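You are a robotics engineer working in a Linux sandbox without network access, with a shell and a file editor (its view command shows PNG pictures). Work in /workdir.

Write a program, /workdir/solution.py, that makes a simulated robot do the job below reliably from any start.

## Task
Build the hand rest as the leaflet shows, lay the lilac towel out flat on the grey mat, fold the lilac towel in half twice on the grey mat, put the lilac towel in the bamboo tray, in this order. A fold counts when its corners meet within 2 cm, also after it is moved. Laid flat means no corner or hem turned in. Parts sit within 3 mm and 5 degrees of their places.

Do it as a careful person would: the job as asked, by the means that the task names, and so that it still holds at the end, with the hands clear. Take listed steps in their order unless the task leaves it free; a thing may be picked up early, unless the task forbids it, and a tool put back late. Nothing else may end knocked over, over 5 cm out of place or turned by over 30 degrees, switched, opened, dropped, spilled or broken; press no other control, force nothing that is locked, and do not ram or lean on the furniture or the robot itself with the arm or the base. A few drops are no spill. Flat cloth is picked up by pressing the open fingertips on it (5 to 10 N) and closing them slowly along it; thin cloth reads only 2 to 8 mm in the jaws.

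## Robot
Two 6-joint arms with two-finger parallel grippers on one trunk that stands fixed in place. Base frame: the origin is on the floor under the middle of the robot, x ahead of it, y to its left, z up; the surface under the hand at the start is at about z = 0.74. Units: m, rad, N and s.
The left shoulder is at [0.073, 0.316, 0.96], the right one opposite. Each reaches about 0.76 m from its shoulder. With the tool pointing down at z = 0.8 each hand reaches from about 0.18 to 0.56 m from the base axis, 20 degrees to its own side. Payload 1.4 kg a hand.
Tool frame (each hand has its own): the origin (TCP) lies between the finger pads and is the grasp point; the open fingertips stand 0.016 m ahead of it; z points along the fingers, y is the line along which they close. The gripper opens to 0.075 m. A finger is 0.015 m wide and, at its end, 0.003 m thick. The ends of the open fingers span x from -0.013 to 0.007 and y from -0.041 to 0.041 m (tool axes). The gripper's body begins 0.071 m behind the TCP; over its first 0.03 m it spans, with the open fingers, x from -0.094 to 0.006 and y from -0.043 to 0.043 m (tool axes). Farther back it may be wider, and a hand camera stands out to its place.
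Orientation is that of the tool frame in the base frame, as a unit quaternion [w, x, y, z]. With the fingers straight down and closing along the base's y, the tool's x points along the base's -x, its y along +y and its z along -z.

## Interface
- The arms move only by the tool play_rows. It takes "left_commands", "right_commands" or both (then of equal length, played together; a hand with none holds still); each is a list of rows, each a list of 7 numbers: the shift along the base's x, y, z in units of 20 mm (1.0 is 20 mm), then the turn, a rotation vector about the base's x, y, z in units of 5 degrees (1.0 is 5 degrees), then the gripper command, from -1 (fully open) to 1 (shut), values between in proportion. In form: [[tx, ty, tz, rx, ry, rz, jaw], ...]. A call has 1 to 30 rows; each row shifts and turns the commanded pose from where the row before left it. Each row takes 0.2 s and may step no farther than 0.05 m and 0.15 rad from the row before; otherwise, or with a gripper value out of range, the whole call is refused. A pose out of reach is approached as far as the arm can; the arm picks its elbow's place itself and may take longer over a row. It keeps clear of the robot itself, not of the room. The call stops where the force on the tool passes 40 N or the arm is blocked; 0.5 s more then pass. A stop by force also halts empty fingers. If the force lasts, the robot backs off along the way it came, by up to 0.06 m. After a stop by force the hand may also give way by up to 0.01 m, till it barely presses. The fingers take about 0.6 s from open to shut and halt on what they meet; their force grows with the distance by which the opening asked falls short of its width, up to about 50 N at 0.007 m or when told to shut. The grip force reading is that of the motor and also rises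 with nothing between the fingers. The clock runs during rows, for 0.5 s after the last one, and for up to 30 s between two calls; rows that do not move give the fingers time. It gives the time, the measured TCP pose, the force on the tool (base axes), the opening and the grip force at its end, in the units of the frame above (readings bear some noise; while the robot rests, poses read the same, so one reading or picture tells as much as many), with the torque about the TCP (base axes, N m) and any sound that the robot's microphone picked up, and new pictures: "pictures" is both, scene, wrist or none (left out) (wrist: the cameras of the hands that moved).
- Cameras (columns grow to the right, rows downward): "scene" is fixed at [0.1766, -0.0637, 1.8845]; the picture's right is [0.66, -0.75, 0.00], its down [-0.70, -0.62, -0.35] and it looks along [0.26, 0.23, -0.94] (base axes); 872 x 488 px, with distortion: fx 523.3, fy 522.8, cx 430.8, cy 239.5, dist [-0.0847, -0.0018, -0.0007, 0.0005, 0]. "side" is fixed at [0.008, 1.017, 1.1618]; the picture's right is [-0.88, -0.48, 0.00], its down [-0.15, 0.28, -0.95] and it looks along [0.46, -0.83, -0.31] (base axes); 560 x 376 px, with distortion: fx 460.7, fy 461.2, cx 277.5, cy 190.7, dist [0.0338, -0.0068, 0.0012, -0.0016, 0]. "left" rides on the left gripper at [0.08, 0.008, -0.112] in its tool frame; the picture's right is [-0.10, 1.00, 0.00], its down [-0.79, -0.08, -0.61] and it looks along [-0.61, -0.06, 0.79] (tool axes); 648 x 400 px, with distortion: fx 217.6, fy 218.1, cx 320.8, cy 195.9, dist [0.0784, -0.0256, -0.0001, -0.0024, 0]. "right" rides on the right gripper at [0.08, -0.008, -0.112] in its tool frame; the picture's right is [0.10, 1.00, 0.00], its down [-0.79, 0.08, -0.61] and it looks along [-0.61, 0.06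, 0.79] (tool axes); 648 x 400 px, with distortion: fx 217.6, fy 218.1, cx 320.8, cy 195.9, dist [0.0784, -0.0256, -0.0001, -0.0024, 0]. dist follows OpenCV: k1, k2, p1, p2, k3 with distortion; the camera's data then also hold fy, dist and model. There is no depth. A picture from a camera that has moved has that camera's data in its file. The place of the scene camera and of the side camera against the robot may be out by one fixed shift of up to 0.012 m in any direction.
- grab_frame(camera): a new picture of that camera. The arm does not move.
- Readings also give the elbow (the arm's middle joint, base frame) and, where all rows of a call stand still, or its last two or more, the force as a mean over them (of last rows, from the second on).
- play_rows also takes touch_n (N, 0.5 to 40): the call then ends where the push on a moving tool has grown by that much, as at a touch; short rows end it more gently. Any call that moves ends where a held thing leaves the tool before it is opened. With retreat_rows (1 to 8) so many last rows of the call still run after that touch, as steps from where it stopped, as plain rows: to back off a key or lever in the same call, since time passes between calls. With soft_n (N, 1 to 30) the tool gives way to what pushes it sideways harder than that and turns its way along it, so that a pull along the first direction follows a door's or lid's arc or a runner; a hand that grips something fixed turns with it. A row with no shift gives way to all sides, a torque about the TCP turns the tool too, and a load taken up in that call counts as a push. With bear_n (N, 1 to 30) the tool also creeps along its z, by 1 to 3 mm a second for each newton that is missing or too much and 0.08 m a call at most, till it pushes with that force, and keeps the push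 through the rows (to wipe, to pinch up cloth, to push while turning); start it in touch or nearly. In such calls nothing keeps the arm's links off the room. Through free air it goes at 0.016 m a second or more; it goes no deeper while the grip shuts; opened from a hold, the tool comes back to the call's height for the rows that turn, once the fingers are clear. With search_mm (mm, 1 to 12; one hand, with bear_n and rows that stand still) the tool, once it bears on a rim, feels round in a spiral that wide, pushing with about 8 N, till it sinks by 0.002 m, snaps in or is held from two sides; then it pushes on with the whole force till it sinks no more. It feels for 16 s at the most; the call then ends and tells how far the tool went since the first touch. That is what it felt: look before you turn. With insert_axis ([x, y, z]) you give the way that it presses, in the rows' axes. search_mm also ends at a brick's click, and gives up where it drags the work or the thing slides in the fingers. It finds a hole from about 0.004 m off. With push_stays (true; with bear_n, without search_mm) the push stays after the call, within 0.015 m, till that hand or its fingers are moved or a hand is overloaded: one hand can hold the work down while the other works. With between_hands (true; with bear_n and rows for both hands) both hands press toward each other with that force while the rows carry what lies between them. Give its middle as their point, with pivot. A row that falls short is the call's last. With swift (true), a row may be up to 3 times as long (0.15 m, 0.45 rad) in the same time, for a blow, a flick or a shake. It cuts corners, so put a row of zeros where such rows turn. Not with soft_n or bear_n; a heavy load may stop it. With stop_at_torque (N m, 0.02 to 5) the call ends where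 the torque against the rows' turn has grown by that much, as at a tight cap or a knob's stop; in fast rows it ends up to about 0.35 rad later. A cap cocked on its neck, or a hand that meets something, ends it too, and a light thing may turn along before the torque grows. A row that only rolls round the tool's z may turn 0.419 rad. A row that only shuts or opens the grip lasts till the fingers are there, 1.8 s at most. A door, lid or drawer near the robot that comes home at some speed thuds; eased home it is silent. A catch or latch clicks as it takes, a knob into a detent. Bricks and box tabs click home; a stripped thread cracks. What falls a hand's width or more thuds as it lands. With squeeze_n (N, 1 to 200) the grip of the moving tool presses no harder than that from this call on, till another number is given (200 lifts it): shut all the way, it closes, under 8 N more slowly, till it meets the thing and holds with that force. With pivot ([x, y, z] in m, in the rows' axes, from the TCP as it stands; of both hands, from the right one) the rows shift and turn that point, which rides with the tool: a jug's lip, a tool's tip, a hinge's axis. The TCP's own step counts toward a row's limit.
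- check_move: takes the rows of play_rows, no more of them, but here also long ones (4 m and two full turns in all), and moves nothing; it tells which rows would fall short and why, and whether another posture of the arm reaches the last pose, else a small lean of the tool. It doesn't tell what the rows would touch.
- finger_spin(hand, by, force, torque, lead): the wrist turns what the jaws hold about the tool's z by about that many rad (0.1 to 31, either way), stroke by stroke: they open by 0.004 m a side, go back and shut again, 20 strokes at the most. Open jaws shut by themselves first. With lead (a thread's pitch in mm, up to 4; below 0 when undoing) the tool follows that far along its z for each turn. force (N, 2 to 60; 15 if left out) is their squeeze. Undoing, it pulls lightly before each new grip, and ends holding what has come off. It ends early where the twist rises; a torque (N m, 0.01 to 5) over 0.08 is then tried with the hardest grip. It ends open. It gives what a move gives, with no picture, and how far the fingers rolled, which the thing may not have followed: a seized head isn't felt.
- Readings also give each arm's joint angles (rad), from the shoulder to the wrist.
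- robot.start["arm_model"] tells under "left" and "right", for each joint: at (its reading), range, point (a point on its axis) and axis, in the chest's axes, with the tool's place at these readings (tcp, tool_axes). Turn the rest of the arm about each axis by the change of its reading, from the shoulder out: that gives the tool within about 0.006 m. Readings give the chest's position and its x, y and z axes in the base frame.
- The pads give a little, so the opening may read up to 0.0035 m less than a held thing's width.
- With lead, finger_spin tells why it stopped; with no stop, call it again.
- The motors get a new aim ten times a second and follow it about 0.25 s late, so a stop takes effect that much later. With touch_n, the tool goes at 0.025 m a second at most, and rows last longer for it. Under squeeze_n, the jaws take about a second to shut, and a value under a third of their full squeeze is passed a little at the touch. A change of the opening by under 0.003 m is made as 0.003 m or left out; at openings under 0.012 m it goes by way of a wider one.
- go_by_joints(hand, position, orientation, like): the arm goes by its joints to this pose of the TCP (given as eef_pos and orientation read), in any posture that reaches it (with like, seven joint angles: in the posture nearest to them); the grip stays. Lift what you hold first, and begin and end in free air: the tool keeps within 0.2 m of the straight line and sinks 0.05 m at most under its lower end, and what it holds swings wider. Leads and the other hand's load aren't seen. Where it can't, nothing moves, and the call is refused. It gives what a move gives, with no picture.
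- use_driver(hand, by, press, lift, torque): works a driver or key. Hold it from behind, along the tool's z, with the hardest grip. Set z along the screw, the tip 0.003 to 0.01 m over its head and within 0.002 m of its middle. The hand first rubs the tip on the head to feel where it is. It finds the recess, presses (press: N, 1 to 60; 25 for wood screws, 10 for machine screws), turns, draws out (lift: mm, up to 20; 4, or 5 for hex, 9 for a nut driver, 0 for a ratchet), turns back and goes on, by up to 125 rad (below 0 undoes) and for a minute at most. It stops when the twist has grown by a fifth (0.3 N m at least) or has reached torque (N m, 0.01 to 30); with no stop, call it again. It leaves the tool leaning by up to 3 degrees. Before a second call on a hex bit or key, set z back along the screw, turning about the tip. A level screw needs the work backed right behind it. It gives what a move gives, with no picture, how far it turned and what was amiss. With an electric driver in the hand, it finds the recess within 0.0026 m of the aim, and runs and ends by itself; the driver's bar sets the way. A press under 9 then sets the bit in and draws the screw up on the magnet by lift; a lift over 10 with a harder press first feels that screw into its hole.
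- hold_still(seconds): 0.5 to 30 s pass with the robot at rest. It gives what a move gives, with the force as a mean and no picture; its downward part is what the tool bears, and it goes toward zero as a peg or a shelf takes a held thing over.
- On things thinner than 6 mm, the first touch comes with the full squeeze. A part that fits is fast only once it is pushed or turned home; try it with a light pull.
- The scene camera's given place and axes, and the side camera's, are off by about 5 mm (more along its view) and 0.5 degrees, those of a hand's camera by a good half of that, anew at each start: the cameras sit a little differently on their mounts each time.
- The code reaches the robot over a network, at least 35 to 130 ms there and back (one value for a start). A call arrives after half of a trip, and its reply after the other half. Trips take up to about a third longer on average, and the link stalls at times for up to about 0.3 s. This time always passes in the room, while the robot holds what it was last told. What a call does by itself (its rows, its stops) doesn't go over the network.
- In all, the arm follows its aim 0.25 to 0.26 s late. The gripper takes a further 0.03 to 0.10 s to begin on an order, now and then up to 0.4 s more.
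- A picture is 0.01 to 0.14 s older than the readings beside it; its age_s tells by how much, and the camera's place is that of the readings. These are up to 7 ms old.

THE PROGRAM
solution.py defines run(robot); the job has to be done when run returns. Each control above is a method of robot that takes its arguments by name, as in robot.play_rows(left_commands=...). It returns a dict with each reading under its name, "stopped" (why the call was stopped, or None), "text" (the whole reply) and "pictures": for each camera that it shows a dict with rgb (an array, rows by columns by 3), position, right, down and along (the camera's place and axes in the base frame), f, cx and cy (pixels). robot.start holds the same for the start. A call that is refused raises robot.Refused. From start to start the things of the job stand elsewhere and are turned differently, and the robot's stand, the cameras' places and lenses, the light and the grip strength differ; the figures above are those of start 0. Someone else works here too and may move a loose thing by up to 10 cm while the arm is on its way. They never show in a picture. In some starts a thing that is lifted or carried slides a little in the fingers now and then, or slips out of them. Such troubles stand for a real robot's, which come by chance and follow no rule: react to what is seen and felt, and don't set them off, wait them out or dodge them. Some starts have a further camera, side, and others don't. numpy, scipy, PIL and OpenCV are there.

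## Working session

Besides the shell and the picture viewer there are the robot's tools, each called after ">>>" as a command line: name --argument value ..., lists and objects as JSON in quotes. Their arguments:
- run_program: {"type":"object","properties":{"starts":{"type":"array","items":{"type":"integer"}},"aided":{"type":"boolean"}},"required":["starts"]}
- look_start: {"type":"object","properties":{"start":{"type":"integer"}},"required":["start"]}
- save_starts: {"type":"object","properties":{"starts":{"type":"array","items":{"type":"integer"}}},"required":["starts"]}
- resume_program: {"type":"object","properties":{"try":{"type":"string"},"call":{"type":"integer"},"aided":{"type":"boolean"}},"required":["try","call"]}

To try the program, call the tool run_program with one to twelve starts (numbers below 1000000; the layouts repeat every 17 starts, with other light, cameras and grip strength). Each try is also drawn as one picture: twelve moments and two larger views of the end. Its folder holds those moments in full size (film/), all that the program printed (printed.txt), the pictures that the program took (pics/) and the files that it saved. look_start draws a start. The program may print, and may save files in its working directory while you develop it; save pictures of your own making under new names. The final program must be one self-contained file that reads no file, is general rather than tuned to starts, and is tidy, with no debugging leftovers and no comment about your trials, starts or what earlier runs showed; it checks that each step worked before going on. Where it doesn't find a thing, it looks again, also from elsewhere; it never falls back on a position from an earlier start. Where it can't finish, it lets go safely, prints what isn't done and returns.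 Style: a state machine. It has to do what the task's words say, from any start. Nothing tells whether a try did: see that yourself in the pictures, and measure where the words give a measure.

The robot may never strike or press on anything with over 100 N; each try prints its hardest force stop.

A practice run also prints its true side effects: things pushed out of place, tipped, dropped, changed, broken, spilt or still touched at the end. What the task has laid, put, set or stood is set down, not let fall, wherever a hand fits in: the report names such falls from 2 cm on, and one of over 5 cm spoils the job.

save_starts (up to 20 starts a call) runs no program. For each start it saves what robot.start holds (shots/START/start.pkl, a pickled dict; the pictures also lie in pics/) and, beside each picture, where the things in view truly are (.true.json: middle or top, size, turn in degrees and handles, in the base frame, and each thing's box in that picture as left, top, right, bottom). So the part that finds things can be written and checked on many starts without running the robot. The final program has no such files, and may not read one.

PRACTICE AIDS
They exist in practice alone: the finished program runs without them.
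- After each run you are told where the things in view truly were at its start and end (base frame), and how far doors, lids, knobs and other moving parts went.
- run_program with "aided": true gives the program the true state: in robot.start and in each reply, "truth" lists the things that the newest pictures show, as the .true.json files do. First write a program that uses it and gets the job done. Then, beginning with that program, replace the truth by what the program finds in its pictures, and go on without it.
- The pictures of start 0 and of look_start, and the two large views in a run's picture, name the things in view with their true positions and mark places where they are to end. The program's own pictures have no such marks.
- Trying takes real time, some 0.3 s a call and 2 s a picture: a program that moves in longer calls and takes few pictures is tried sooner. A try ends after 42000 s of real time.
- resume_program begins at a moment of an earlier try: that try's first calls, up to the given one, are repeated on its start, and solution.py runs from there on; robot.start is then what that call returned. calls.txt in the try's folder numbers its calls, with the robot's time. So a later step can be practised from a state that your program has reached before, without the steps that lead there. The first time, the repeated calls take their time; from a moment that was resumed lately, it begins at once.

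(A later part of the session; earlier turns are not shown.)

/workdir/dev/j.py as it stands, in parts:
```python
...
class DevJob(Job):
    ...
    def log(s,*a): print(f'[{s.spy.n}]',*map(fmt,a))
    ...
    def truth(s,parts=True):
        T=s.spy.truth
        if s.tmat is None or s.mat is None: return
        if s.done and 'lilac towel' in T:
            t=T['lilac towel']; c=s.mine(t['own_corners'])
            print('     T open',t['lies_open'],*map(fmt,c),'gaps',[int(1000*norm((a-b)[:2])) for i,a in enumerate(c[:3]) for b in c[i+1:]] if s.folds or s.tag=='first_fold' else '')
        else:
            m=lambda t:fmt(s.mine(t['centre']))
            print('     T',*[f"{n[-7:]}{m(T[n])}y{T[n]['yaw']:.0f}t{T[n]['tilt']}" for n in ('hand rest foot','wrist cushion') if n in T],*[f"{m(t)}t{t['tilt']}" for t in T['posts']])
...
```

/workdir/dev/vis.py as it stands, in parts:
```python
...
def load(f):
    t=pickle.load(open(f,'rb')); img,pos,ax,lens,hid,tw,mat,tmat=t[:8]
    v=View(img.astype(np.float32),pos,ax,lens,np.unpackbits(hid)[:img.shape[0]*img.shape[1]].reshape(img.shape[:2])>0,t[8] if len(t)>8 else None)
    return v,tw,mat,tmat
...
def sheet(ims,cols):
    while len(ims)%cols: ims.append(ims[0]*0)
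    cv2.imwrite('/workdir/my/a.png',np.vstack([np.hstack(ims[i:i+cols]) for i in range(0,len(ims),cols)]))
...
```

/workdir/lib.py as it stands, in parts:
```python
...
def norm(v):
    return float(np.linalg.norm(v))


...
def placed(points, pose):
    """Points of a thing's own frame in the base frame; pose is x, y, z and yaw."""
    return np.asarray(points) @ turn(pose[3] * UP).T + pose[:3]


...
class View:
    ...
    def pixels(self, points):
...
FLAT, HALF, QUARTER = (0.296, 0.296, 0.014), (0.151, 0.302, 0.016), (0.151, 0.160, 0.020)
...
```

>>> run_program --starts '[17,18,19,20,22,23,25,27,28,30,31,32]' --aided true

```text
start 17: the program ran to its end; ended at 210 s after 162 calls; force stops 0; side effects: none; picture: runs/074_start17/film.png
truly, at the start (base frame, m): hand rest foot middle [0.501, 0.342, 0.75], turned -159.0 degrees; wrist cushion middle [0.499, 0.481, 0.76], turned -3.0 degrees; gold post middle [0.276, 0.423, 0.772], turned 84.0 degrees; gold post middle [0.305, 0.332, 0.772], turned -16.0 degrees; gold post middle [0.288, 0.472, 0.772], turned -135.0 degrees; lilac towel middle [0.339, -0.218, 0.76], its own corners [[0.403, -0.126, 0.743], [0.368, -0.259, 0.743], [0.385, -0.331, 0.743], [0.221, -0.157, 0.749]], 36% lying open; grey mat top [0.412, 0.1, 0.741], turned -90.0 degrees; tray top [0.577, -0.23, 0.745], turned -90.0 degrees; bamboo tray middle [0.577, -0.23, 0.752], turned -90.0 degrees; leaflet middle [0.764, 0.412, 0.873], turned -90.0 degrees
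truly, at the end (base frame, m): hand rest foot middle [0.363, 0.616, 0.749], turned -145.0 degrees; wrist cushion middle [0.499, 0.481, 0.76], turned -3.0 degrees; gold post middle [0.363, 0.616, 0.78], turned 101.0 degrees; gold post middle [0.306, 0.576, 0.78], turned 25.0 degrees; gold post middle [0.42, 0.656, 0.78], turned -127.0 degrees; lilac towel middle [0.339, -0.218, 0.76], its own corners [[0.403, -0.126, 0.743], [0.368, -0.259, 0.743], [0.385, -0.331, 0.743], [0.221, -0.157, 0.749]], 36% lying open; grey mat top [0.412, 0.1, 0.741], turned -90.0 degrees; tray top [0.577, -0.23, 0.745], turned -90.0 degrees

start 18: the program ran to its end; ended at 622 s after 406 calls; force stops 0; side effects: none; picture: runs/074_start18/film.png
truly, at the start (base frame, m): hand rest foot middle [0.505, 0.261, 0.75], turned -171.0 degrees; wrist cushion middle [0.525, 0.435, 0.76], turned 7.0 degrees; gold post middle [0.376, 0.37, 0.772], turned -170.0 degrees; gold post middle [0.597, 0.348, 0.772], turned 2.0 degrees; gold post middle [0.32, 0.334, 0.772], turned 140.0 degrees; lilac towel middle [0.421, -0.288, 0.761], its own corners [[0.495, -0.207, 0.743], [0.45, -0.32, 0.742], [0.476, -0.394, 0.754], [0.302, -0.215, 0.749]], 32% lying open; grey mat top [0.512, 0.05, 0.741], turned -90.0 degrees; tray top [0.677, -0.28, 0.745], turned -90.0 degrees
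truly, at the end (base frame, m): hand rest foot middle [0.416, 0.528, 0.749], turned -142.0 degrees; wrist cushion middle [0.416, 0.529, 0.821], turned 38.0 degrees; gold post middle [0.471, 0.571, 0.779], turned -150.0 degrees; gold post middle [0.361, 0.485, 0.779], turned 25.0 degrees; gold post middle [0.416, 0.528, 0.779], turned 165.0 degrees; lilac towel middle [0.654, -0.288, 0.766], its own corners [[0.594, -0.343, 0.749], [0.578, -0.362, 0.767], [0.591, -0.362, 0.765], [0.581, -0.348, 0.783]], 23% lying open; grey mat top [0.512, 0.05, 0.741], turned -90.0 degrees; tray top [0.677, -0.28, 0.745], turned -90.0 degrees

start 19: the program ran to its end; ended at 524 s after 346 calls; force stops 0; side effects: none; picture: runs/074_start19/film.png
truly, at the start (base frame, m): hand rest foot middle [0.381, 0.238, 0.749], turned 84.0 degrees; wrist cushion middle [0.63, 0.198, 0.76], turned 3.0 degrees; gold post middle [0.485, 0.31, 0.772], turned -2.0 degrees; gold post middle [0.636, 0.278, 0.772], turned -178.0 degrees; gold post middle [0.346, 0.414, 0.772], turned -141.0 degrees; lilac towel middle [0.43, -0.365, 0.759], its own corners [[0.523, -0.297, 0.743], [0.468, -0.412, 0.743], [0.462, -0.482, 0.745], [0.324, -0.272, 0.749]], 36% lying open; grey mat top [0.512, -0.05, 0.741], turned -90.0 degrees; tray top [0.677, -0.38, 0.745], turned -90.0 degrees
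truly, at the end (base frame, m): hand rest foot middle [0.409, 0.358, 0.749], turned 53.0 degrees; wrist cushion middle [0.41, 0.358, 0.821], turned 53.0 degrees; gold post middle [0.451, 0.415, 0.779], turned 13.0 degrees; gold post middle [0.409, 0.358, 0.779], turned -167.0 degrees; gold post middle [0.367, 0.302, 0.779], turned -163.0 degrees; lilac towel middle [0.665, -0.398, 0.764], its own corners [[0.585, -0.457, 0.762], [0.591, -0.436, 0.748], [0.594, -0.456, 0.781], [0.586, -0.464, 0.762]], 24% lying open; grey mat top [0.512, -0.05, 0.741], turned -90.0 degrees; tray top [0.677, -0.38, 0.745], turned -90.0 degrees

start 20: the program ran to its end; ended at 536 s after 362 calls; force stops 0; side effects: none; picture: runs/074_start20/film.png
truly, at the start (base frame, m): hand rest foot middle [0.641, 0.435, 0.749], turned 78.0 degrees; wrist cushion middle [0.494, 0.513, 0.76], turned 64.0 degrees; gold post middle [0.383, 0.397, 0.772], turned -6.0 degrees; gold post middle [0.342, 0.414, 0.772], turned 12.0 degrees; gold post middle [0.388, 0.564, 0.772], turned -144.0 degrees; lilac towel middle [0.442, -0.239, 0.759], its own corners [[0.511, -0.144, 0.743], [0.48, -0.274, 0.743], [0.515, -0.323, 0.746], [0.297, -0.2, 0.75]], 35% lying open; grey mat top [0.512, 0.1, 0.741], turned -90.0 degrees; tray top [0.677, -0.23, 0.745], turned -90.0 degrees
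truly, at the end (base frame, m): hand rest foot middle [0.463, 0.466, 0.749], turned 169.0 degrees; wrist cushion middle [0.463, 0.466, 0.821], turned -11.0 degrees; gold post middle [0.531, 0.453, 0.779], turned 12.0 degrees; gold post middle [0.394, 0.479, 0.779], turned 18.0 degrees; gold post middle [0.462, 0.466, 0.779], turned -162.0 degrees; lilac towel middle [0.654, -0.243, 0.764], its own corners [[0.588, -0.316, 0.774], [0.583, -0.303, 0.748], [0.594, -0.307, 0.797], [0.592, -0.326, 0.783]], 23% lying open; grey mat top [0.512, 0.1, 0.741], turned -90.0 degrees; tray top [0.677, -0.23, 0.745], turned -90.0 degrees

start 22: the program ran to its end; ended at 488 s after 320 calls; force stops 0; side effects: none; picture: runs/074_start22/film.png
truly, at the start (base frame, m): hand rest foot middle [0.508, 0.223, 0.75], turned -34.0 degrees; wrist cushion middle [0.545, 0.417, 0.76], turned 38.0 degrees; gold post middle [0.297, 0.236, 0.772], turned -71.0 degrees; gold post middle [0.324, 0.344, 0.772], turned -22.0 degrees; gold post middle [0.38, 0.306, 0.772], turned 90.0 degrees; lilac towel middle [0.369, -0.29, 0.759], its own corners [[0.456, -0.215, 0.743], [0.41, -0.335, 0.743], [0.414, -0.399, 0.747], [0.248, -0.214, 0.748]], 35% lying open; grey mat top [0.462, 0.0, 0.741], turned -90.0 degrees; tray top [0.627, -0.33, 0.745], turned -90.0 degrees; bamboo tray middle [0.627, -0.33, 0.752], turned -90.0 degrees
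truly, at the end (base frame, m): hand rest foot middle [0.426, 0.485, 0.749], turned 26.0 degrees; wrist cushion middle [0.426, 0.485, 0.821], turned 26.0 degrees; gold post middle [0.364, 0.453, 0.779], turned -29.0 degrees; gold post middle [0.49, 0.516, 0.779], turned -3.0 degrees; gold post middle [0.427, 0.484, 0.779], turned 116.0 degrees; lilac towel middle [0.598, -0.353, 0.762], its own corners [[0.525, -0.423, 0.776], [0.531, -0.429, 0.769], [0.53, -0.408, 0.765], [0.53, -0.416, 0.784]], 24% lying open; grey mat top [0.462, 0.0, 0.741], turned -90.0 degrees; tray top [0.627, -0.33, 0.745], turned -90.0 degrees

start 23: the program ran to its end; ended at 468 s after 324 calls; force stops 0; side effects: none; picture: runs/074_start23/film.png
truly, at the start (base frame, m): hand rest foot middle [0.553, 0.252, 0.75], turned 123.0 degrees; wrist cushion middle [0.565, 0.485, 0.76], turned 18.0 degrees; gold post middle [0.395, 0.343, 0.772], turned 165.0 degrees; gold post middle [0.336, 0.367, 0.772], turned -79.0 degrees; gold post middle [0.376, 0.445, 0.772], turned 54.0 degrees; lilac towel middle [0.381, -0.246, 0.76], its own corners [[0.458, -0.172, 0.744], [0.412, -0.275, 0.742], [0.43, -0.348, 0.749], [0.272, -0.162, 0.749]], 32% lying open; grey mat top [0.462, 0.05, 0.741], turned -90.0 degrees; tray top [0.627, -0.28, 0.745], turned -90.0 degrees
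truly, at the end (base frame, m): hand rest foot middle [0.4, 0.556, 0.749], turned -162.0 degrees; wrist cushion middle [0.4, 0.556, 0.821], turned 18.0 degrees; gold post middle [0.333, 0.534, 0.78], turned -163.0 degrees; gold post middle [0.4, 0.556, 0.779], turned -57.0 degrees; gold post middle [0.468, 0.578, 0.779], turned 63.0 degrees; lilac towel middle [0.602, -0.29, 0.765], its own corners [[0.528, -0.363, 0.767], [0.541, -0.349, 0.748], [0.534, -0.35, 0.782], [0.526, -0.361, 0.772]], 23% lying open; grey mat top [0.462, 0.05, 0.741], turned -90.0 degrees; tray top [0.627, -0.28, 0.745], turned -90.0 degrees

start 25: the program ran to its end; ended at 473 s after 296 calls; force stops 0; side effects: none; picture: runs/074_start25/film.png
truly, at the start (base frame, m): hand rest foot middle [0.546, 0.151, 0.75], turned -97.0 degrees; wrist cushion middle [0.565, 0.325, 0.76], turned 173.0 degrees; gold post middle [0.353, 0.402, 0.772], turned -68.0 degrees; gold post middle [0.61, 0.404, 0.772], turned 33.0 degrees; gold post middle [0.43, 0.191, 0.772], turned 13.0 degrees; lilac towel middle [0.386, -0.367, 0.76], its own corners [[0.453, -0.279, 0.743], [0.421, -0.407, 0.743], [0.447, -0.472, 0.743], [0.269, -0.305, 0.749]], 33% lying open; grey mat top [0.462, -0.05, 0.741], turned -90.0 degrees; tray top [0.627, -0.38, 0.745], turned -90.0 degrees
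truly, at the end (base frame, m): hand rest foot middle [0.432, 0.491, 0.749], turned -22.0 degrees; wrist cushion middle [0.433, 0.491, 0.821], turned 158.0 degrees; gold post middle [0.498, 0.465, 0.779], turned -84.0 degrees; gold post middle [0.368, 0.518, 0.779], turned 59.0 degrees; gold post middle [0.432, 0.492, 0.779], turned 55.0 degrees; lilac towel middle [0.607, -0.401, 0.763], its own corners [[0.537, -0.465, 0.751], [0.536, -0.446, 0.748], [0.541, -0.465, 0.774], [0.538, -0.47, 0.759]], 23% lying open; grey mat top [0.462, -0.05, 0.741], turned -90.0 degrees; tray top [0.627, -0.38, 0.745], turned -90.0 degrees

start 27: the program ran to its end; ended at 413 s after 264 calls; force stops 0; side effects: none; picture: runs/074_start27/film.png
truly, at the start (base frame, m): hand rest foot middle [0.406, 0.179, 0.75], turned -71.0 degrees; wrist cushion middle [0.452, 0.402, 0.76], turned 105.0 degrees; gold post middle [0.28, 0.196, 0.772], turned -83.0 degrees; gold post middle [0.315, 0.314, 0.772], turned 177.0 degrees; gold post middle [0.269, 0.285, 0.772], turned -50.0 degrees; lilac towel middle [0.335, -0.423, 0.76], its own corners [[0.387, -0.315, 0.743], [0.398, -0.442, 0.743], [0.424, -0.491, 0.746], [0.201, -0.398, 0.749]], 32% lying open; grey mat top [0.412, -0.05, 0.741], turned -90.0 degrees; tray top [0.577, -0.38, 0.745], turned -90.0 degrees; bamboo tray middle [0.577, -0.38, 0.752], turned -90.0 degrees
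truly, at the end (base frame, m): hand rest foot middle [0.507, 0.236, 0.749], turned 4.0 degrees; wrist cushion middle [0.507, 0.237, 0.821], turned -176.0 degrees; gold post middle [0.507, 0.236, 0.779], turned -65.0 degrees; gold post middle [0.577, 0.241, 0.779], turned -85.0 degrees; gold post middle [0.437, 0.231, 0.779], turned -55.0 degrees; lilac towel middle [0.333, -0.024, 0.748], its own corners [[0.288, 0.124, 0.744], [0.236, 0.119, 0.753], [0.257, -0.17, 0.754], [0.278, -0.17, 0.745]], 54% lying open; grey mat top [0.412, -0.05, 0.741], turned -90.0 degrees; tray top [0.577, -0.38, 0.745], turned -90.0 degrees

start 28: the program ran to its end; ended at 464 s after 322 calls; force stops 0; side effects: none; picture: runs/074_start28/film.png
truly, at the start (base frame, m): hand rest foot middle [0.565, 0.281, 0.749], turned -134.0 degrees; wrist cushion middle [0.539, 0.493, 0.76], turned -172.0 degrees; gold post middle [0.302, 0.44, 0.772], turned 109.0 degrees; gold post middle [0.278, 0.315, 0.772], turned -21.0 degrees; gold post middle [0.349, 0.235, 0.772], turned 127.0 degrees; lilac towel middle [0.4, -0.357, 0.761], its own corners [[0.476, -0.276, 0.743], [0.438, -0.402, 0.743], [0.459, -0.46, 0.752], [0.271, -0.292, 0.747]], 33% lying open; grey mat top [0.462, 0.0, 0.741], turned -90.0 degrees; tray top [0.627, -0.33, 0.745], turned -90.0 degrees
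truly, at the end (base frame, m): hand rest foot middle [0.491, 0.374, 0.749], turned -163.0 degrees; wrist cushion middle [0.491, 0.375, 0.821], turned -163.0 degrees; gold post middle [0.491, 0.374, 0.779], turned 88.0 degrees; gold post middle [0.423, 0.354, 0.779], turned -19.0 degrees; gold post middle [0.559, 0.394, 0.779], turned 149.0 degrees; lilac towel middle [0.595, -0.328, 0.765], its own corners [[0.516, -0.394, 0.77], [0.53, -0.392, 0.759], [0.534, -0.391, 0.785], [0.524, -0.397, 0.776]], 23% lying open; grey mat top [0.462, 0.0, 0.741], turned -90.0 degrees; tray top [0.627, -0.33, 0.745], turned -90.0 degrees

start 30: the program ran to its end; ended at 451 s after 303 calls; force stops 0; side effects: none; picture: runs/074_start30/film.png
truly, at the start (base frame, m): hand rest foot middle [0.543, 0.184, 0.75], turned 22.0 degrees; wrist cushion middle [0.484, 0.371, 0.76], turned 153.0 degrees; gold post middle [0.354, 0.191, 0.772], turned 122.0 degrees; gold post middle [0.307, 0.284, 0.772], turned 37.0 degrees; gold post middle [0.328, 0.425, 0.772], turned 48.0 degrees; lilac towel middle [0.406, -0.406, 0.76], its own corners [[0.474, -0.311, 0.743], [0.444, -0.439, 0.743], [0.47, -0.498, 0.749], [0.274, -0.355, 0.75]], 33% lying open; grey mat top [0.462, -0.05, 0.741], turned -90.0 degrees; tray top [0.627, -0.38, 0.745], turned -90.0 degrees
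truly, at the end (base frame, m): hand rest foot middle [0.458, 0.265, 0.749], turned -8.0 degrees; wrist cushion middle [0.457, 0.265, 0.821], turned 172.0 degrees; gold post middle [0.527, 0.255, 0.779], turned 135.0 degrees; gold post middle [0.458, 0.265, 0.779], turned 36.0 degrees; gold post middle [0.388, 0.276, 0.779], turned 21.0 degrees; lilac towel middle [0.596, -0.392, 0.765], its own corners [[0.525, -0.453, 0.782], [0.53, -0.438, 0.749], [0.52, -0.453, 0.798], [0.522, -0.468, 0.782]], 23% lying open; grey mat top [0.462, -0.05, 0.741], turned -90.0 degrees; tray top [0.627, -0.38, 0.745], turned -90.0 degrees

start 31: the program ran to its end; ended at 448 s after 306 calls; force stops 0; side effects: none; picture: runs/074_start31/film.png
truly, at the start (base frame, m): hand rest foot middle [0.499, 0.163, 0.75], turned 104.0 degrees; wrist cushion middle [0.564, 0.401, 0.76], turned -101.0 degrees; gold post middle [0.398, 0.257, 0.772], turned -81.0 degrees; gold post middle [0.321, 0.201, 0.772], turned -136.0 degrees; gold post middle [0.359, 0.355, 0.772], turned 1.0 degrees; lilac towel middle [0.418, -0.344, 0.759], its own corners [[0.498, -0.263, 0.744], [0.453, -0.372, 0.742], [0.452, -0.464, 0.743], [0.313, -0.255, 0.749]], 35% lying open; grey mat top [0.462, -0.05, 0.741], turned -90.0 degrees; tray top [0.627, -0.38, 0.745], turned -90.0 degrees
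truly, at the end (base frame, m): hand rest foot middle [0.446, 0.406, 0.749], turned 89.0 degrees; wrist cushion middle [0.446, 0.405, 0.821], turned -91.0 degrees; gold post middle [0.447, 0.406, 0.779], turned -58.0 degrees; gold post middle [0.445, 0.335, 0.779], turned -109.0 degrees; gold post middle [0.447, 0.475, 0.779], turned 16.0 degrees; lilac towel middle [0.612, -0.377, 0.766], its own corners [[0.53, -0.429, 0.769], [0.546, -0.43, 0.748], [0.533, -0.433, 0.786], [0.53, -0.442, 0.769]], 23% lying open; grey mat top [0.462, -0.05, 0.741], turned -90.0 degrees; tray top [0.627, -0.38, 0.745], turned -90.0 degrees

start 32: the program ran to its end; ended at 581 s after 367 calls; force stops 0; side effects: none; picture: runs/074_start32/film.png
truly, at the start (base frame, m): hand rest foot middle [0.577, 0.367, 0.75], turned 45.0 degrees; wrist cushion middle [0.411, 0.507, 0.76], turned 1.0 degrees; gold post middle [0.421, 0.426, 0.772], turned -106.0 degrees; gold post middle [0.339, 0.568, 0.772], turned 125.0 degrees; gold post middle [0.347, 0.389, 0.772], turned -55.0 degrees; lilac towel middle [0.451, -0.23, 0.761], its own corners [[0.549, -0.17, 0.743], [0.489, -0.274, 0.743], [0.484, -0.34, 0.75], [0.357, -0.132, 0.75]], 30% lying open; grey mat top [0.512, 0.15, 0.741], turned -90.0 degrees; tray top [0.677, -0.18, 0.745], turned -90.0 degrees
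truly, at the end (base frame, m): hand rest foot middle [0.463, 0.508, 0.749], turned 136.0 degrees; wrist cushion middle [0.463, 0.507, 0.821], turned -44.0 degrees; gold post middle [0.412, 0.556, 0.779], turned -88.0 degrees; gold post middle [0.513, 0.459, 0.779], turned -170.0 degrees; gold post middle [0.463, 0.508, 0.779], turned -46.0 degrees; lilac towel middle [0.64, -0.189, 0.765], its own corners [[0.571, -0.259, 0.77], [0.572, -0.269, 0.778], [0.569, -0.252, 0.784], [0.58, -0.245, 0.751]], 23% lying open; grey mat top [0.512, 0.15, 0.741], turned -90.0 degrees; tray top [0.677, -0.18, 0.745], turned -90.0 degrees
```

```bash
cd /workdir && python3 dev/s_t.py 074 900; python3 dev/s_h.py 074; echo; tail -22 runs/074_start17/log.txt | cut -c1-250; echo; tail -12 runs/074_start27/log.txt | cut -c1-250
```

```text
17 t=200.6 k F p p p !(not all parts of the hand rest show) ! ! ! ! ! ! ! ! ! ! ! !(build the hand rest, lay the towel out flat,)
18 t=610.0 k F !(the foot is not in the hand) F p p p c @201:0.32 drag @216:0.91 hang @241:0.95 hang @266:0.97 hang @303:0.96 hang @328:0.99 F1 @358:0.5g25 F2 @376:0.27g26 TRAY w10.4 @399:0.23g24 CHECK
19 t=512.8 k F p p p c @202:0.36 drag @217:0.91 hang @243:0.97 hang @268:0.98 F1 @298:0.5g20 F2 @316:0.27g40 TRAY w9.5 @339:0.24g28 CHECK
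20 t=523.9 k C F !(the foot is not in the hand) F p p p c @219:0.35 drag @234:0.72 hang @259:0.97 hang @285:0.98 F1 @315:0.51g8 F2 @333:0.27g19 TRAY w9.0 @355:0.23g24 CHECK
22 t=476.8 k F p p p c @180:0.35 drag @195:0.52 hang @220:0.94 hang @244:0.98 F1 @273:0.49g8 F2 @291:0.26g15 TRAY w10.1 @313:0.24g21 CHECK
23 t=456.3 k F p p p c @182:0.32 drag @197:0.86 hang @222:0.97 hang @246:0.99 F1 @276:0.5g19 F2 @294:0.26g24 TRAY w10.6 @317:0.23g19 CHECK
25 t=462.3 k F p p p c @179:0.33 drag @194:0.81 hang @220:0.97 F1 @249:0.5g12 F2 @267:0.27g20 TRAY w8.4 @289:0.23g24 CHECK
27 t=412.6 k F p p p c @180:0.32 drag @195:0.48 hang !(a hand with the towel was stopped on its way) @222:0.98 F1 @250:0.54g52 F2 !(the doubled towel's edge is out of reach) @257:0.54g52 F2 ! @263:0.54g52 !(fold the towel again, put the towel in the t)
28 t=452.6 k F p p p c @189:0.33 drag @204:0.91 hang @230:0.99 F1 @272:0.5g17 F2 @290:0.27g29 TRAY w11.3 @315:0.23g18 CHECK
30 t=440.5 k F p p p c @185:0.33 drag @200:0.89 hang @226:0.99 F1 @255:0.5g8 F2 @273:0.28g17 TRAY w9.1 @296:0.23g31 CHECK
31 t=437.3 k F p p p c @185:0.35 drag @200:0.81 hang @226:0.98 F1 @255:0.51g10 F2 @273:0.28g18 TRAY w9.8 @299:0.23g20 CHECK
32 t=569.6 k C F p p p c !(the cushion is not in the hand) c @213:0.3 drag @228:0.85 drag @245:0.49 ridge @263:0.45 hang @288:0.97 F1 @318:0.5g14 F2 @336:0.26g16 TRAY w10.1 @360:0.23g25 CHECK

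074_18 L  3 -12 R-24 -10 |h  -6  -6, -10   5, l w=4.2 |s -25  -8,  -6  -8, -11   4, G26 |p -16 -19,  -3 -19, -13  -5, G25
074_19 L-17 -11 R  2  -2 |h  16 -16,  63  32, l w=3.9 |s   6 -10,  14 -21,  39 -12, G41 |p  -7 -21,  -6 -28,   2 -20, G29
074_20 L -5  -7 R -2  -1 |h   7   1,  24  24, l w=3.8 |s  -1   1,   5  -9,  18   5, G19 |p   5 -13,   9 -23,  11  -4, G25
074_22 L -4  -7 R  2  -3 |h   7   1,  19   6, l w=4.2 |s   0  -6,   6  -3,  13   3, G16 |p   1 -21,  -5 -15,   0  -8, G21
074_23 L-16 -12 R  2  -6 |h   9  -6,  39  14, l w=4.1 |s   2  -7,   4  -8,  25  -1, G25 |p -13 -14, -15 -12,  -7  -1, G19
074_25 L -3 -10 R  8  -9 |h  13  -6,  28  10, l w=3.8 |s   9 -12,  10  -8,  21   0, G21 |p   1 -19,   2 -24,   5 -19, G24
074_27 L-53  -5 R-21   0 |s -21   0, -42 289,  11 294, G296
074_27 L-53  -5 R-21   0 |s -21   0, -42 289,  11 294, G296
074_28 L-10 -14 R -1 -10 |h  14  -9,  28   7, l w=4.1 |s  -1 -10,  11 -11,  28  -8, G29 |p -14  -2,  -6  -5,   4   1, G18
074_30 L -4  -8 R  4  -4 |h  11 -13,  14   1, l w=3.8 |s   4   0,   8 -17,  12  -3, G19 |p  -6 -15,  -9 -30, -11 -15, G31
074_31 L -5  -9 R  1 -10 |h  16 -16,  21   3, l w=4.2 |s   2  -3,  10 -16,  18  -5, G19 |p -16   1, -16 -12, -13  -3, G20
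074_32 L -6 -10 R  6 -13 |h   9 -10,  16   2, l w=4.0 |s   5  -5,   7 -14,  13   1, G16 |p  -9 -14,  -9 -24, -11  -7, G26
== recover call 158 t=200.6 real=280
== survey_parts call 158 t=200.6 real=280
[159] trouble s24
     T st foot(370 610 749)y-145t0 cushion(505 475 760)y-3t0 (370 610 780)t0 (313 570 780)t0 (427 650 780)t0
survey parts: not all parts of the hand rest show
== recover call 159 t=200.6 real=283
== survey_parts call 159 t=200.6 real=283
[160] trouble s25
     T st foot(370 610 749)y-145t0 cushion(505 475 760)y-3t0 (370 610 780)t0 (313 570 780)t0 (427 650 780)t0
survey parts: not all parts of the hand rest show
== recover call 160 t=200.6 real=285
== survey_parts call 160 t=200.6 real=285
[161] trouble s26
     T st foot(370 610 749)y-145t0 cushion(505 475 760)y-3t0 (370 610 780)t0 (313 570 780)t0 (427 650 780)t0
survey parts: not all parts of the hand rest show
== recover call 161 t=200.6 real=287
== survey_parts call 161 t=200.6 real=287
[162] trouble s27
     T st foot(370 610 749)y-145t0 cushion(505 475 760)y-3t0 (370 610 780)t0 (313 570 780)t0 (427 650 780)t0
survey parts: not all parts of the hand rest show
== recover call 162 t=200.6 real=289
Not done: build the hand rest, lay the towel out flat, fold the towel once, fold the towel again, put the towel in the tray

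[262] edge left (306 126 745) (4 -0 0) (-49 -999 0)
[262] trouble s51
     T open 0.54 (272 125 744) (219 120 753) (240 -169 754) (261 -169 745) gaps [52, 295, 294, 289, 292, 21]
second fold: the doubled towel's edge is out of reach
== recover call 262 t=408.5 real=750
== survey_towel call 263 t=412.6 real=753
[264] tray 0.523 (562 -381) 0
[264] rectangle (153 302 166 301) 0.0073 -0.0454
[264] rectangle (153 302 166 301) 0.0073 -0.0454
   s52 area 0.56
     T open 0.54 (272 125 744) (219 120 753) (240 -169 754) (261 -169 745) gaps [52, 295, 294, 289, 292, 21]
Not done: fold the towel again, put the towel in the tray
```

```bash
cd /workdir && cat > dev/t_d.py <<'E'
from vis import *
# raw crops round the true corner nearest to the camera axis: COLS HALF files
ims=[]
for f in sys.argv[3:]:
    v,tw,mat,tmat=load(f); c=placed(np.array(tw['own_corners'])-tmat[:3],mat)
    k=np.argmin(np.linalg.norm((c-v.position)[:,:2],axis=1)); near=c[np.linalg.norm(c-c[k],axis=1)<0.07]
    h=int(sys.argv[2]); W=300; kk=W/(2*h); cc=v.pixels(near.mean(0))-[0,h*0.3]; M=np.array([[kk,0,-kk*(cc[0]-h)],[0,kk,-kk*(cc[1]-h)]])
    im=cv2.warpAffine(v.image[:,:,::-1],M,(W,W),flags=cv2.INTER_CUBIC).clip(0,255); g=np.log(0.5)/np.log(max(im.mean(),20)/255); im=np.ascontiguousarray((255*(im/255)**min(g,1)).astype(np.uint8))
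    for j,p in enumerate(near[np.argsort(near[:,2])]): cv2.circle(im,tuple((M@np.r_[v.pixels(p),1]).round().astype(int).tolist()),3,[(0,255,0),(0,255,255),(255,255,0),(0,0,255)][j],1)
    cv2.putText(im,f.split('/')[1][1:].replace('start','')+' '+os.path.basename(f)[1:4],(3,14),0,0.45,(0,255,0),1); ims.append(im)
sheet(ims,int(sys.argv[1]))
E
python3 dev/t_d.py 6 60 $(for d in runs/074_start{19,20,22,25,30,31}; do ls $d/*put_away_right.pkl | head -1; done) $(for d in runs/074_start{19,20,22,25,30,31}; do ls $d/*_down_right.pkl | head -1; done) $(for d in runs/074_start{19,20,22,25,30,31}; do ls $d/*check_tray_right.pkl | head -1; done); for s in 19 20 22 25 30 31; do grep -A1 "pinched\| down \| over " runs/074_start$s/log.txt | tail -8 | grep -v "^--" | cut -c1-120 | sed 's/gaps.*//' | paste - - ; done
```

```text
[328] pinched s62 r p=(364 -177 753) w=9.5	     T open 0.22 (351 -195 773) (356 -185 768) (366 -182 778) (355 -200 771) 
[334] over s64 r p=(745 -323 996) w=9.0	     T open 0.15 (722 -337 998) (728 -328 1000) (725 -324 1017) (724 -342 1001) 
[337] down s65 r p=(609 -460 781) w=8.9	     T open 0.2 (589 -473 795) (595 -463 792) (603 -459 806) (594 -478 795) 
[344] pinched s65 r p=(361 -52 754) w=9.0	     T open 0.21 (341 -63 772) (344 -67 750) (356 -52 800) (348 -73 774) 
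[350] over s67 r p=(727 -162 992) w=8.3	     T open 0.15 (700 -174 984) (714 -172 974) (687 -169 1016) (704 -185 989) 
[353] down s68 r p=(602 -291 778) w=8.2	     T open 0.2 (579 -301 794) (583 -299 771) (588 -291 824) (584 -311 797) 
[302] pinched s60 r p=(324 -146 758) w=10.1	     T open 0.22 (306 -164 783) (301 -163 776) (300 -162 759) (312 -154 792) 
[308] over s62 r p=(711 -250 999) w=9.7	     T open 0.15 (681 -266 1003) (684 -267 996) (693 -265 989) (676 -255 1015) 
[311] down s63 r p=(553 -409 778) w=8.8	     T open 0.22 (535 -424 805) (532 -426 795) (527 -410 784) (539 -413 815) 
[278] pinched s53 r p=(312 -157 756) w=8.4	     T open 0.22 (293 -170 775) (294 -166 765) (308 -156 805) (302 -167 787) 
[284] over s55 r p=(722 -295 995) w=7.8	     T open 0.15 (698 -308 997) (702 -303 992) (683 -292 1030) (692 -303 1013) 
[287] down s56 r p=(565 -452 780) w=7.5	     T open 0.2 (547 -465 796) (547 -461 790) (555 -448 831) (552 -460 814) 
[285] pinched s53 r p=(312 -169 758) w=9.1	     T open 0.22 (299 -177 780) (300 -181 766) (303 -173 800) (300 -188 783) 
[291] over s55 r p=(703 -292 997) w=8.4	     T open 0.15 (675 -299 1005) (685 -301 996) (664 -296 1023) (673 -309 1010) 
[294] down s56 r p=(545 -449 781) w=8.2	     T open 0.19 (529 -457 806) (532 -461 788) (531 -453 826) (531 -467 810) 
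[285] pinched s53 r p=(317 -178 755) w=9.8	     T open 0.21 (301 -187 779) (301 -193 760) (311 -187 795) (302 -196 777) 
[294] over s56 r p=(698 -286 994) w=8.2	     T open 0.15 (670 -296 1001) (683 -299 984) (664 -296 1021) (671 -306 1001) 
[297] down s57 r p=(545 -440 779) w=7.8	     T open 0.2 (530 -448 803) (529 -450 779) (537 -447 820) (531 -460 800) 
```

View /workdir/my/a.png

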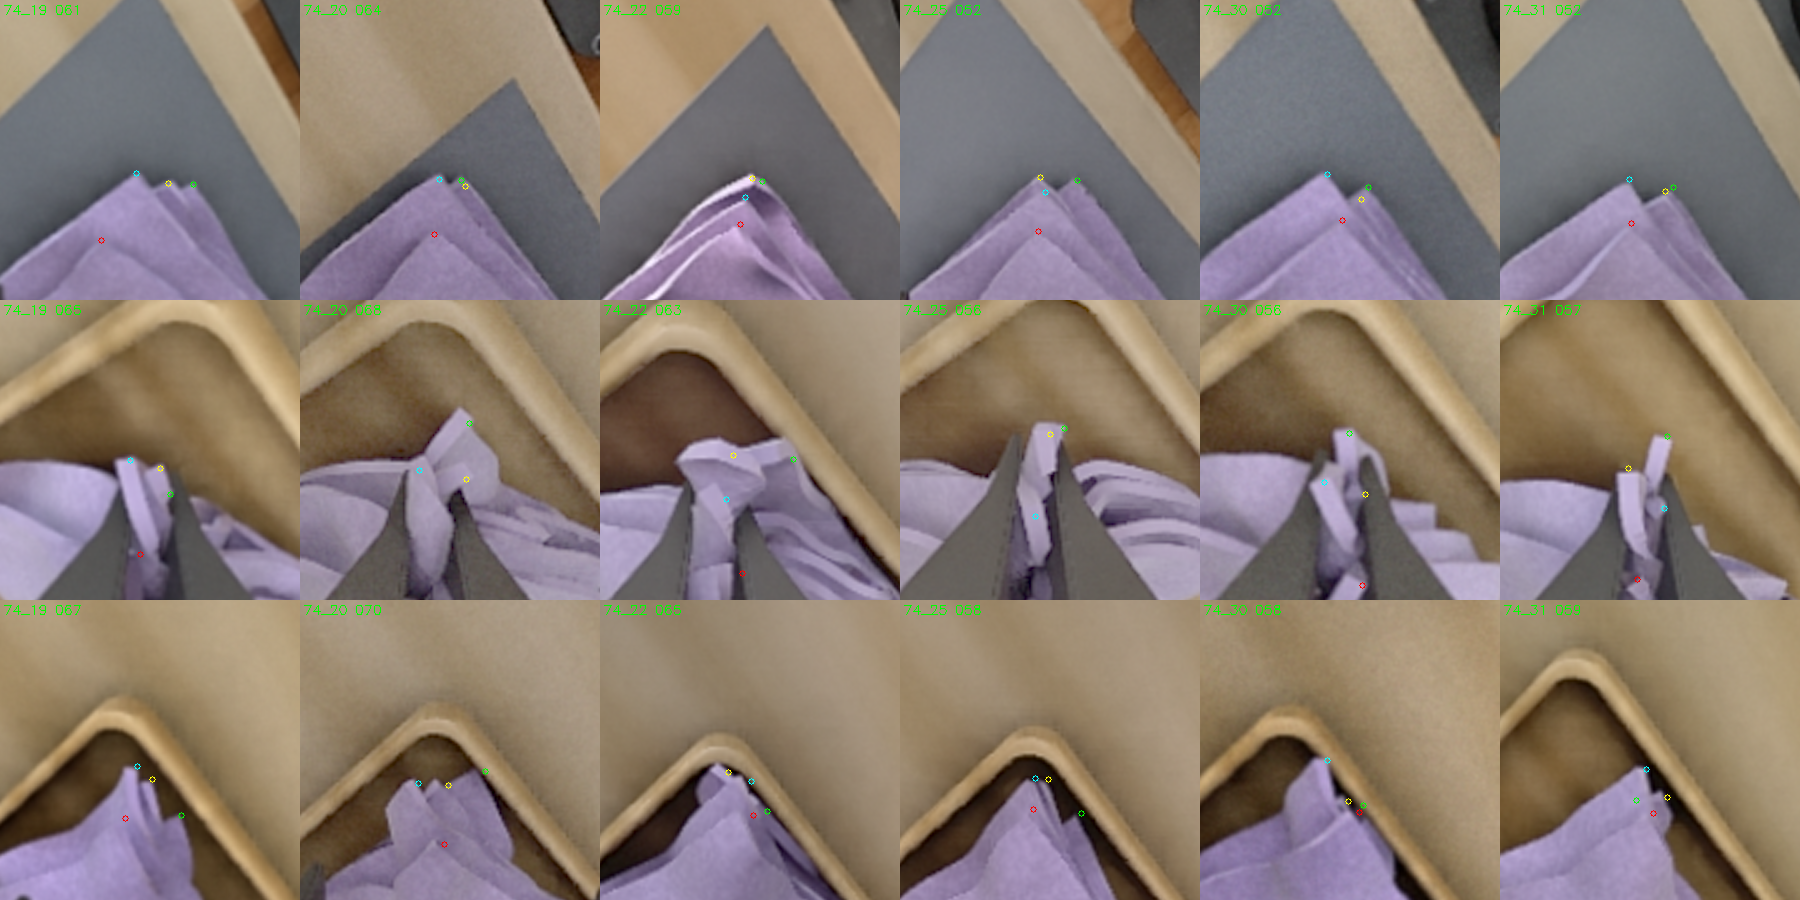

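```bash
cd /workdir && ls runs/060_*/ | head -20; ls -d runs/0[3-6]* | tr '\n' ' ' | sed 's/runs\///g'; ls dev; ls *.md my/*.txt 2>/dev/null
```

```text
calls.txt
film
film.png
log.txt
pics
printed.txt
s001_survey_towel_scene.pkl
s001_survey_towel_scene.png
s002_pinched_right.pkl
s002_pinched_right.png
s003_put_away_scene.pkl
s003_put_away_scene.png
s004_over_right.pkl
s004_over_right.png
s005_down_right.pkl
s005_down_right.png
s006_survey_towel_scene.pkl
s006_survey_towel_scene.png
s007_after_right.pkl
s007_after_right.png
030_start7 031_start7 032_start7 034_start7 035_start0 035_start1 035_start10 035_start13 035_start15 035_start16 035_start2 035_start3 035_start4 035_start6 035_start7 035_start9 036_start0 037_start7 038_start7 039_start7 040_start7 041_start7 042_start7 043_start7 044_start7 045_start7 046_start7 047_start1 047_start11 047_start12 047_start14 047_start15 047_start2 047_start3 047_start4 047_start5 047_start6 047_start8 047_start9 048_start0 048_start1 048_start10 048_start13 048_start15 048_start16 048_start2 048_start3 048_start4 048_start6 048_start7 048_start9 049_start4 050_start4 051_start4 052_start0 052_start10 052_start11 052_start12 052_start15 052_start16 052_start2 052_start3 052_start4 052_start5 052_start7 052_start9 053_start0 054_start2 055_start2 056_start2 057_start2 058_start2 059_start2 060_start2 061_start2 062_start2 063_start2 064_start2 065_start2 066_start2 067_start2 068_start2 069_start2 __pycache__
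_t.py
a1.py
a2.py
a3.py
b1.py
cal_data.py
cam0.py
crop.py
e1.py
e2.py
e3.py
e4.py
e5.py
e6.py
ed.py
fit0.py
fit1.py
grip_fit.py
h.py
j.py
k0.py
m0.py
mkcal.py
mkset.py
mkval.py
p.py
probe.py
s_a.py
s_c.py
s_cu.py
s_f.py
s_g.py
s_h.py
s_i.py
s_p.py
s_r.py
s_t.py
sheet.py
sv.sh
t.py
t_a.py
t_b.py
t_bench.py
t_c.py
t_cal.py
t_cal2.py
t_cal3.py
t_cal4.py
t_col.py
t_cu.py
t_cu2.py
t_d.py
t_dim.py
t_dim2.py
t_e.py
t_f.py
t_ff.py
t_hp.py
t_o.py
t_p.py
t_p1.py
t_plan.py
t_r.py
t_tw.py
t_w.py
t_z.py
truth.py
vis.py
x.py
zoom.py
my/l.txt
```

```bash
cd /workdir; for r in 038 039 040 041 042 043 044 045 046 049 050 051 054 055 056 057 058 059 060 061 062 063 064 065 066 067 068 069; do d=$(ls -d runs/${r}_*); echo "# $r: $(grep -v '^     T\|^==\|rectangle\|tray 0\|   s[0-9]\|touch\|bear\|shut\| off \|resumed' $d/log.txt | sed 's/\[[0-9]*\] //; s/ s[0-9]* / /' | cut -c1-48 | head -7 | tr '\n' '|')"; grep '^     T' $d/log.txt | tail -1 | sed 's/.*gaps/      gaps/'; done
```

```text
# 038: look left (299 128 745) (-0 -0 -0) 0.899|look right (298 -160 745) (-5 2 -0) 0.672|look left (596 127 745) (-6 3 -0) 0.919|look right (588 -174 745) (-5 -4 -0) 0.881|pinched l p=(582 109 752) w=2.5 r p=(574 -157 75|folded l p=(308 107 756) w=2.3 r p=(306 -158 755|scene edges (366 -171 745) (372 127 745)|
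      gaps [119, 112, 96, 8, 23, 16]
# 039: look r p=(305 -165 843) w=75.0|look right (290 -159 745) (-1 19 -0) 0.708|down r p=(311 -147 744) w=75.0|pinched r p=(312 -147 757) w=10.3|over r p=(471 -53 977) w=10.3|over r p=(709 -260 982) w=9.7|down r p=(580 -390 752) w=9.0|
      gaps [8, 12, 10, 4, 5, 5]
# 040: {'d': 0.023, 'L': 0.22, 'e': 0.095}|look right (290 -159 745) (-0 19 -0) 0.678|pinched r p=(310 -145 759) w=9.0|over r p=(726 -243 999) w=8.6|down r p=(578 -397 753) w=8.2|after r p=(555 -398 843) w=74.5|beyond -0.0171|
      gaps [8, 10, 8, 4, 16, 16]
# 041: {'d': 0.014, 'L': 0.225, 'e': 0.1}|look right (290 -159 745) (-1 19 -0) 0.647|pinched r p=(301 -147 755) w=8.4|over r p=(725 -244 1001) w=7.8|down r p=(569 -402 749) w=7.3|after r p=(550 -401 841) w=74.8|beyond -0.0151|
      gaps [10, 13, 1, 4, 8, 12]
# 042: look left (299 128 745) (-0 -0 -0) 0.893|look right (298 -160 745) (-5 2 -0) 0.667|look left (595 128 745) (-6 4 -0) 0.901|look right (588 -174 745) (-5 -4 -0) 0.878|pinched l p=(583 109 753) w=2.1 r p=(575 -156 75|folded l p=(306 103 755) w=2.1 r p=(305 -158 756|scene edges (366 -175 745) (370 128 745)|
      gaps [22, 16, 8, 10, 14, 8]
# 043: variant plain|stack (292 -171 748) (3 5 3)|pinched r p=(309 -153 755) w=9.0|down r p=(337 -145 746) w=8.8|after r p=(336 -145 808) w=49.8|pat (337 -144 754)|patted r p=(337 -145 804) w=50.0|
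      gaps 
# 044: variant {'d': 0.01, 'h': 0.004, 'o': 0.05, 'n': |pinched r p=(303 -151 754) w=8.6|down r p=(315 -139 745) w=8.4|after r p=(314 -140 804) w=49.6|variant {'d': 0.01, 'h': 0.004, 'o': 0.05, 'n': |   !stop 273 stopped in row 7 (right hand): the |pinched r p=(317 -139 756) w=8.6|
      gaps 
# 045: variant {'d': 0.01, 'h': 0.022, 'o': 0.075, 'n':|   !stop 258 stopped in row 5 (right hand): the |pinched r p=(301 -151 756) w=8.0|down r p=(312 -141 763) w=8.0|after r p=(311 -142 823) w=75.0|variant {'d': 0.01, 'h': 0.022, 'o': 0.075, 'n':|pinched r p=(318 -151 754) w=8.6|
      gaps [8, 15, 12, 11, 11, 5]
# 046: variant {'d': 0.018, 'h': 0.022, 'o': 0.075, 'n'|pinched r p=(311 -148 755) w=10.3|down r p=(312 -142 763) w=10.1|after r p=(311 -142 822) w=75.0|variant {'d': 0.018, 'h': 0.022, 'o': 0.075, 'n'|pinched r p=(308 -143 754) w=12.6|down r p=(313 -141 763) w=12.6|
      gaps 
# 049: folded l p=(249 104 756) w=2.5 r p=(244 -158 756|open8 l p=(243 108 756) w=7.3 r p=(241 -161 756)|open14 l p=(241 110 756) w=14.6 r p=(238 -164 75|open22 l p=(239 113 756) w=22.4 r p=(235 -166 75|open36 l p=(234 117 756) w=36.4 r p=(232 -169 75|   !stop 298 stopped in row 1 (right hand): the |up l p=(235 117 756) w=36.4 r p=(232 -169 755) w|
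      gaps [7, 293, 282, 286, 275, 13]
# 050: variant 0 {'xleft': 0.009, 'xright': 0.005, 'lef|look left (235 125 745) (-8 -0 -0) 0.681|look right (237 -164 745) (0 3 -0) 0.849|look left (533 126 745) (-6 4 -0) 0.848|look right (533 -174 745) (-3 -2 -0) 0.883|pinched l p=(520 108 759) w=2.2 r p=(519 -157 75|folded l p=(244 105 766) w=2.2 r p=(242 -159 765|
      gaps [9, 297, 290, 288, 281, 10]
# 051: variant 1 {'xleft': 0.009, 'xright': 0.005, 'lef|look left (236 125 745) (-7 0 -0) 0.704|look right (237 -164 745) (0 3 -0) 0.83|look left (533 127 745) (-6 4 -0) 0.854|look right (533 -174 745) (-4 -1 -0) 0.893|pinched l p=(518 108 758) w=2.2 r p=(519 -156 74|folded l p=(245 105 760) w=2.2 r p=(242 -159 760|
      gaps [9, 295, 287, 286, 278, 9]
# 054: par 0.03 0.008 0.3 0.02|edge right (426 -41 745) (0 0 0) (-28 -1000 0)|reach True|pinched r p=(430 -67 760) w=6.8|over r p=(428 -188 941) w=6.5|down r p=(432 -69 762) w=6.5|par 0.036 0.008 0.5 0.02|
      gaps 
# 055: par 0.03 0.008 0.3 0.02|edge right (426 -42 745) (1 0 0) (-25 -1000 0)|reach True|pinched r p=(430 -68 760) w=7.6|over r p=(426 -257 942) w=6.8|down r p=(430 -71 762) w=6.8|par 0.036 0.008 0.3 0.02|
      gaps [4, 24, 20, 24, 24, 17]
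# 056: variant {'z3': 0.05}|stack (348 -200 748) (-1 3 3)|   !stop 283 stopped in row 4 (right hand): the |pinched r p=(363 -182 753) w=6.8|over r p=(750 -318 995) w=6.1|down r p=(616 -455 794) w=6.1|beyond -0.0106|
      gaps [13, 29, 27, 19, 13, 15]
# 057: variant {'f3': 8}|stack (348 -200 748) (-1 3 3)|   !stop 283 stopped in row 7 (right hand): the |pinched r p=(362 -182 754) w=10.1|over r p=(750 -318 997) w=6.8|down r p=(616 -454 768) w=6.5|beyond 0.00684|
      gaps [153, 173, 167, 21, 21, 9]
# 058: variant {'f3': 8, 'z3': 0.05, 'd3': 0.03}|stack (348 -200 748) (-1 3 3)|pinched r p=(368 -177 754) w=14.0|over r p=(750 -318 996) w=11.2|down r p=(616 -454 795) w=11.2|beyond -0.001|
      gaps [8, 25, 17, 18, 16, 20]
# 059: variant {'t3': 0.6, 'z3': 0.05, 'd3': 0.028}|stack (349 -200 748) (-0 3 3)|   !stop 283 stopped in row 5 (right hand): the |   !stop 284 stopped in row 5 (right hand): the |pinched r p=(369 -177 760) w=7.9|over r p=(752 -318 996) w=7.2|down r p=(616 -454 795) w=7.2|
      gaps [176, 186, 173, 22, 15, 13]
# 060: variant {'f3': 15, 'z3': 0.035, 'd3': 0.034, 'st|stack (349 -200 748) (-0 3 3)|pinched r p=(370 -172 756) w=14.0|over r p=(751 -317 995) w=12.6|down r p=(616 -454 779) w=11.5|pat (635 -441 759) (8 7 1) (-5 0 6)|after r p=(646 -435 806) w=0.0|
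      gaps [10, 28, 23, 22, 13, 17]
# 061: variant {'f3': 200, 'z3': 0.035, 'd3': 0.034, 's|stack (349 -200 748) (-0 3 3)|pinched r p=(370 -172 755) w=10.4|over r p=(751 -318 995) w=10.1|down r p=(618 -455 779) w=9.0|pat (633 -430 758) (9 6 1) (-4 -1 12)|   !! 306 ['right hand out of reach, approached |
      gaps [16, 31, 28, 27, 15, 18]
# 062: variant {'f3': 200, 'z3': 0.035, 'd3': 0.03, 'c3|stack (491 -203 748) (-2 2 3)|   !stop 284 stopped in row 5 (right hand): the |   !stop 285 stopped in row 2 (right hand): the |   !stop 286 stopped in row 2 (right hand): the |pinched r p=(454 -194 757) w=10.8|over r p=(751 -318 995) w=9.0|
      gaps [24, 42, 77, 29, 53, 44]
# 063: variant {'f3': 200, 'z3': 0.035, 'd3': 0.03, 'c3|stack (351 -42 748) (1 -2 3)|pinched r p=(370 -67 759) w=11.9|over r p=(751 -318 993) w=10.1|down r p=(616 -454 779) w=9.4|beyond -0.001|
      gaps [26, 10, 29, 18, 56, 39]
# 064: variant {'z3': 0.03, 'd3': 0.034, 'seq': [(0, 0.|pat 0 0.15 0|stack (348 -200 748) (-1 3 3)|   !stop 283 stopped in row 5 (right hand): the |pinched r p=(367 -171 754) w=10.4|down r p=(367 -171 771) w=10.4|pat 0 0.15 -0.4|
      gaps 
# 065: variant {'z3': 0.03, 'd3': 0.034, 'seq': [(1, 0.|pat 1 0.15 0|stack (348 -200 748) (-1 3 3)|pinched r p=(370 -173 755) w=10.4|   !! 289 ['right hand out of reach, approached |   !! 290 ['right hand out of reach, approached |down r p=(359 -180 771) w=10.4|
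      gaps 
# 066: variant {'z3': 0.03, 'd3': 0.036, 't3': 0.5}|stack (349 -200 748) (-0 3 3)|   !stop 283 stopped in row 7 (right hand): the |   !stop 284 stopped in row 4 (right hand): the |pinched r p=(368 -160 759) w=9.0|over r p=(751 -319 996) w=8.3|down r p=(616 -454 775) w=8.3|
      gaps [35, 46, 41, 11, 10, 15]
# 067: variant {'d': 0.034, 'st': 0.008, 'off': 0.0, 'z|edge right (427 -202 745) (5 1 0) (22 1000 0)|pat tilt 0.6 True|   !stop 283 stopped in row 10 (right hand): the|pinched r p=(428 -171 767) w=6.1|over r p=(675 -293 937) w=5.8|down r p=(676 -443 769) w=6.1|
      gaps 
# 068: variant {'d': 0.044, 'st': 0.008, 'off': 0.0, 'z|edge right (427 -203 745) (6 1 0) (23 1000 0)|pat tilt 0.6 True|   !stop 283 stopped in row 10 (right hand): the|pinched r p=(431 -162 767) w=7.2|over r p=(676 -293 938) w=7.2|down r p=(675 -442 770) w=7.2|
      gaps [148, 167, 147, 20, 6, 19]
# 069: variant {'d': 0.04, 'st': 0.008, 'off': 0.025, '|edge right (427 -203 745) (6 1 0) (27 1000 0)|pat tilt 0.5 True|   !stop 283 stopped in row 10 (right hand): the|pinched r p=(408 -167 768) w=7.2|over r p=(649 -294 935) w=7.2|down r p=(652 -443 770) w=7.2|
      gaps [204, 227, 211, 24, 8, 16]
```

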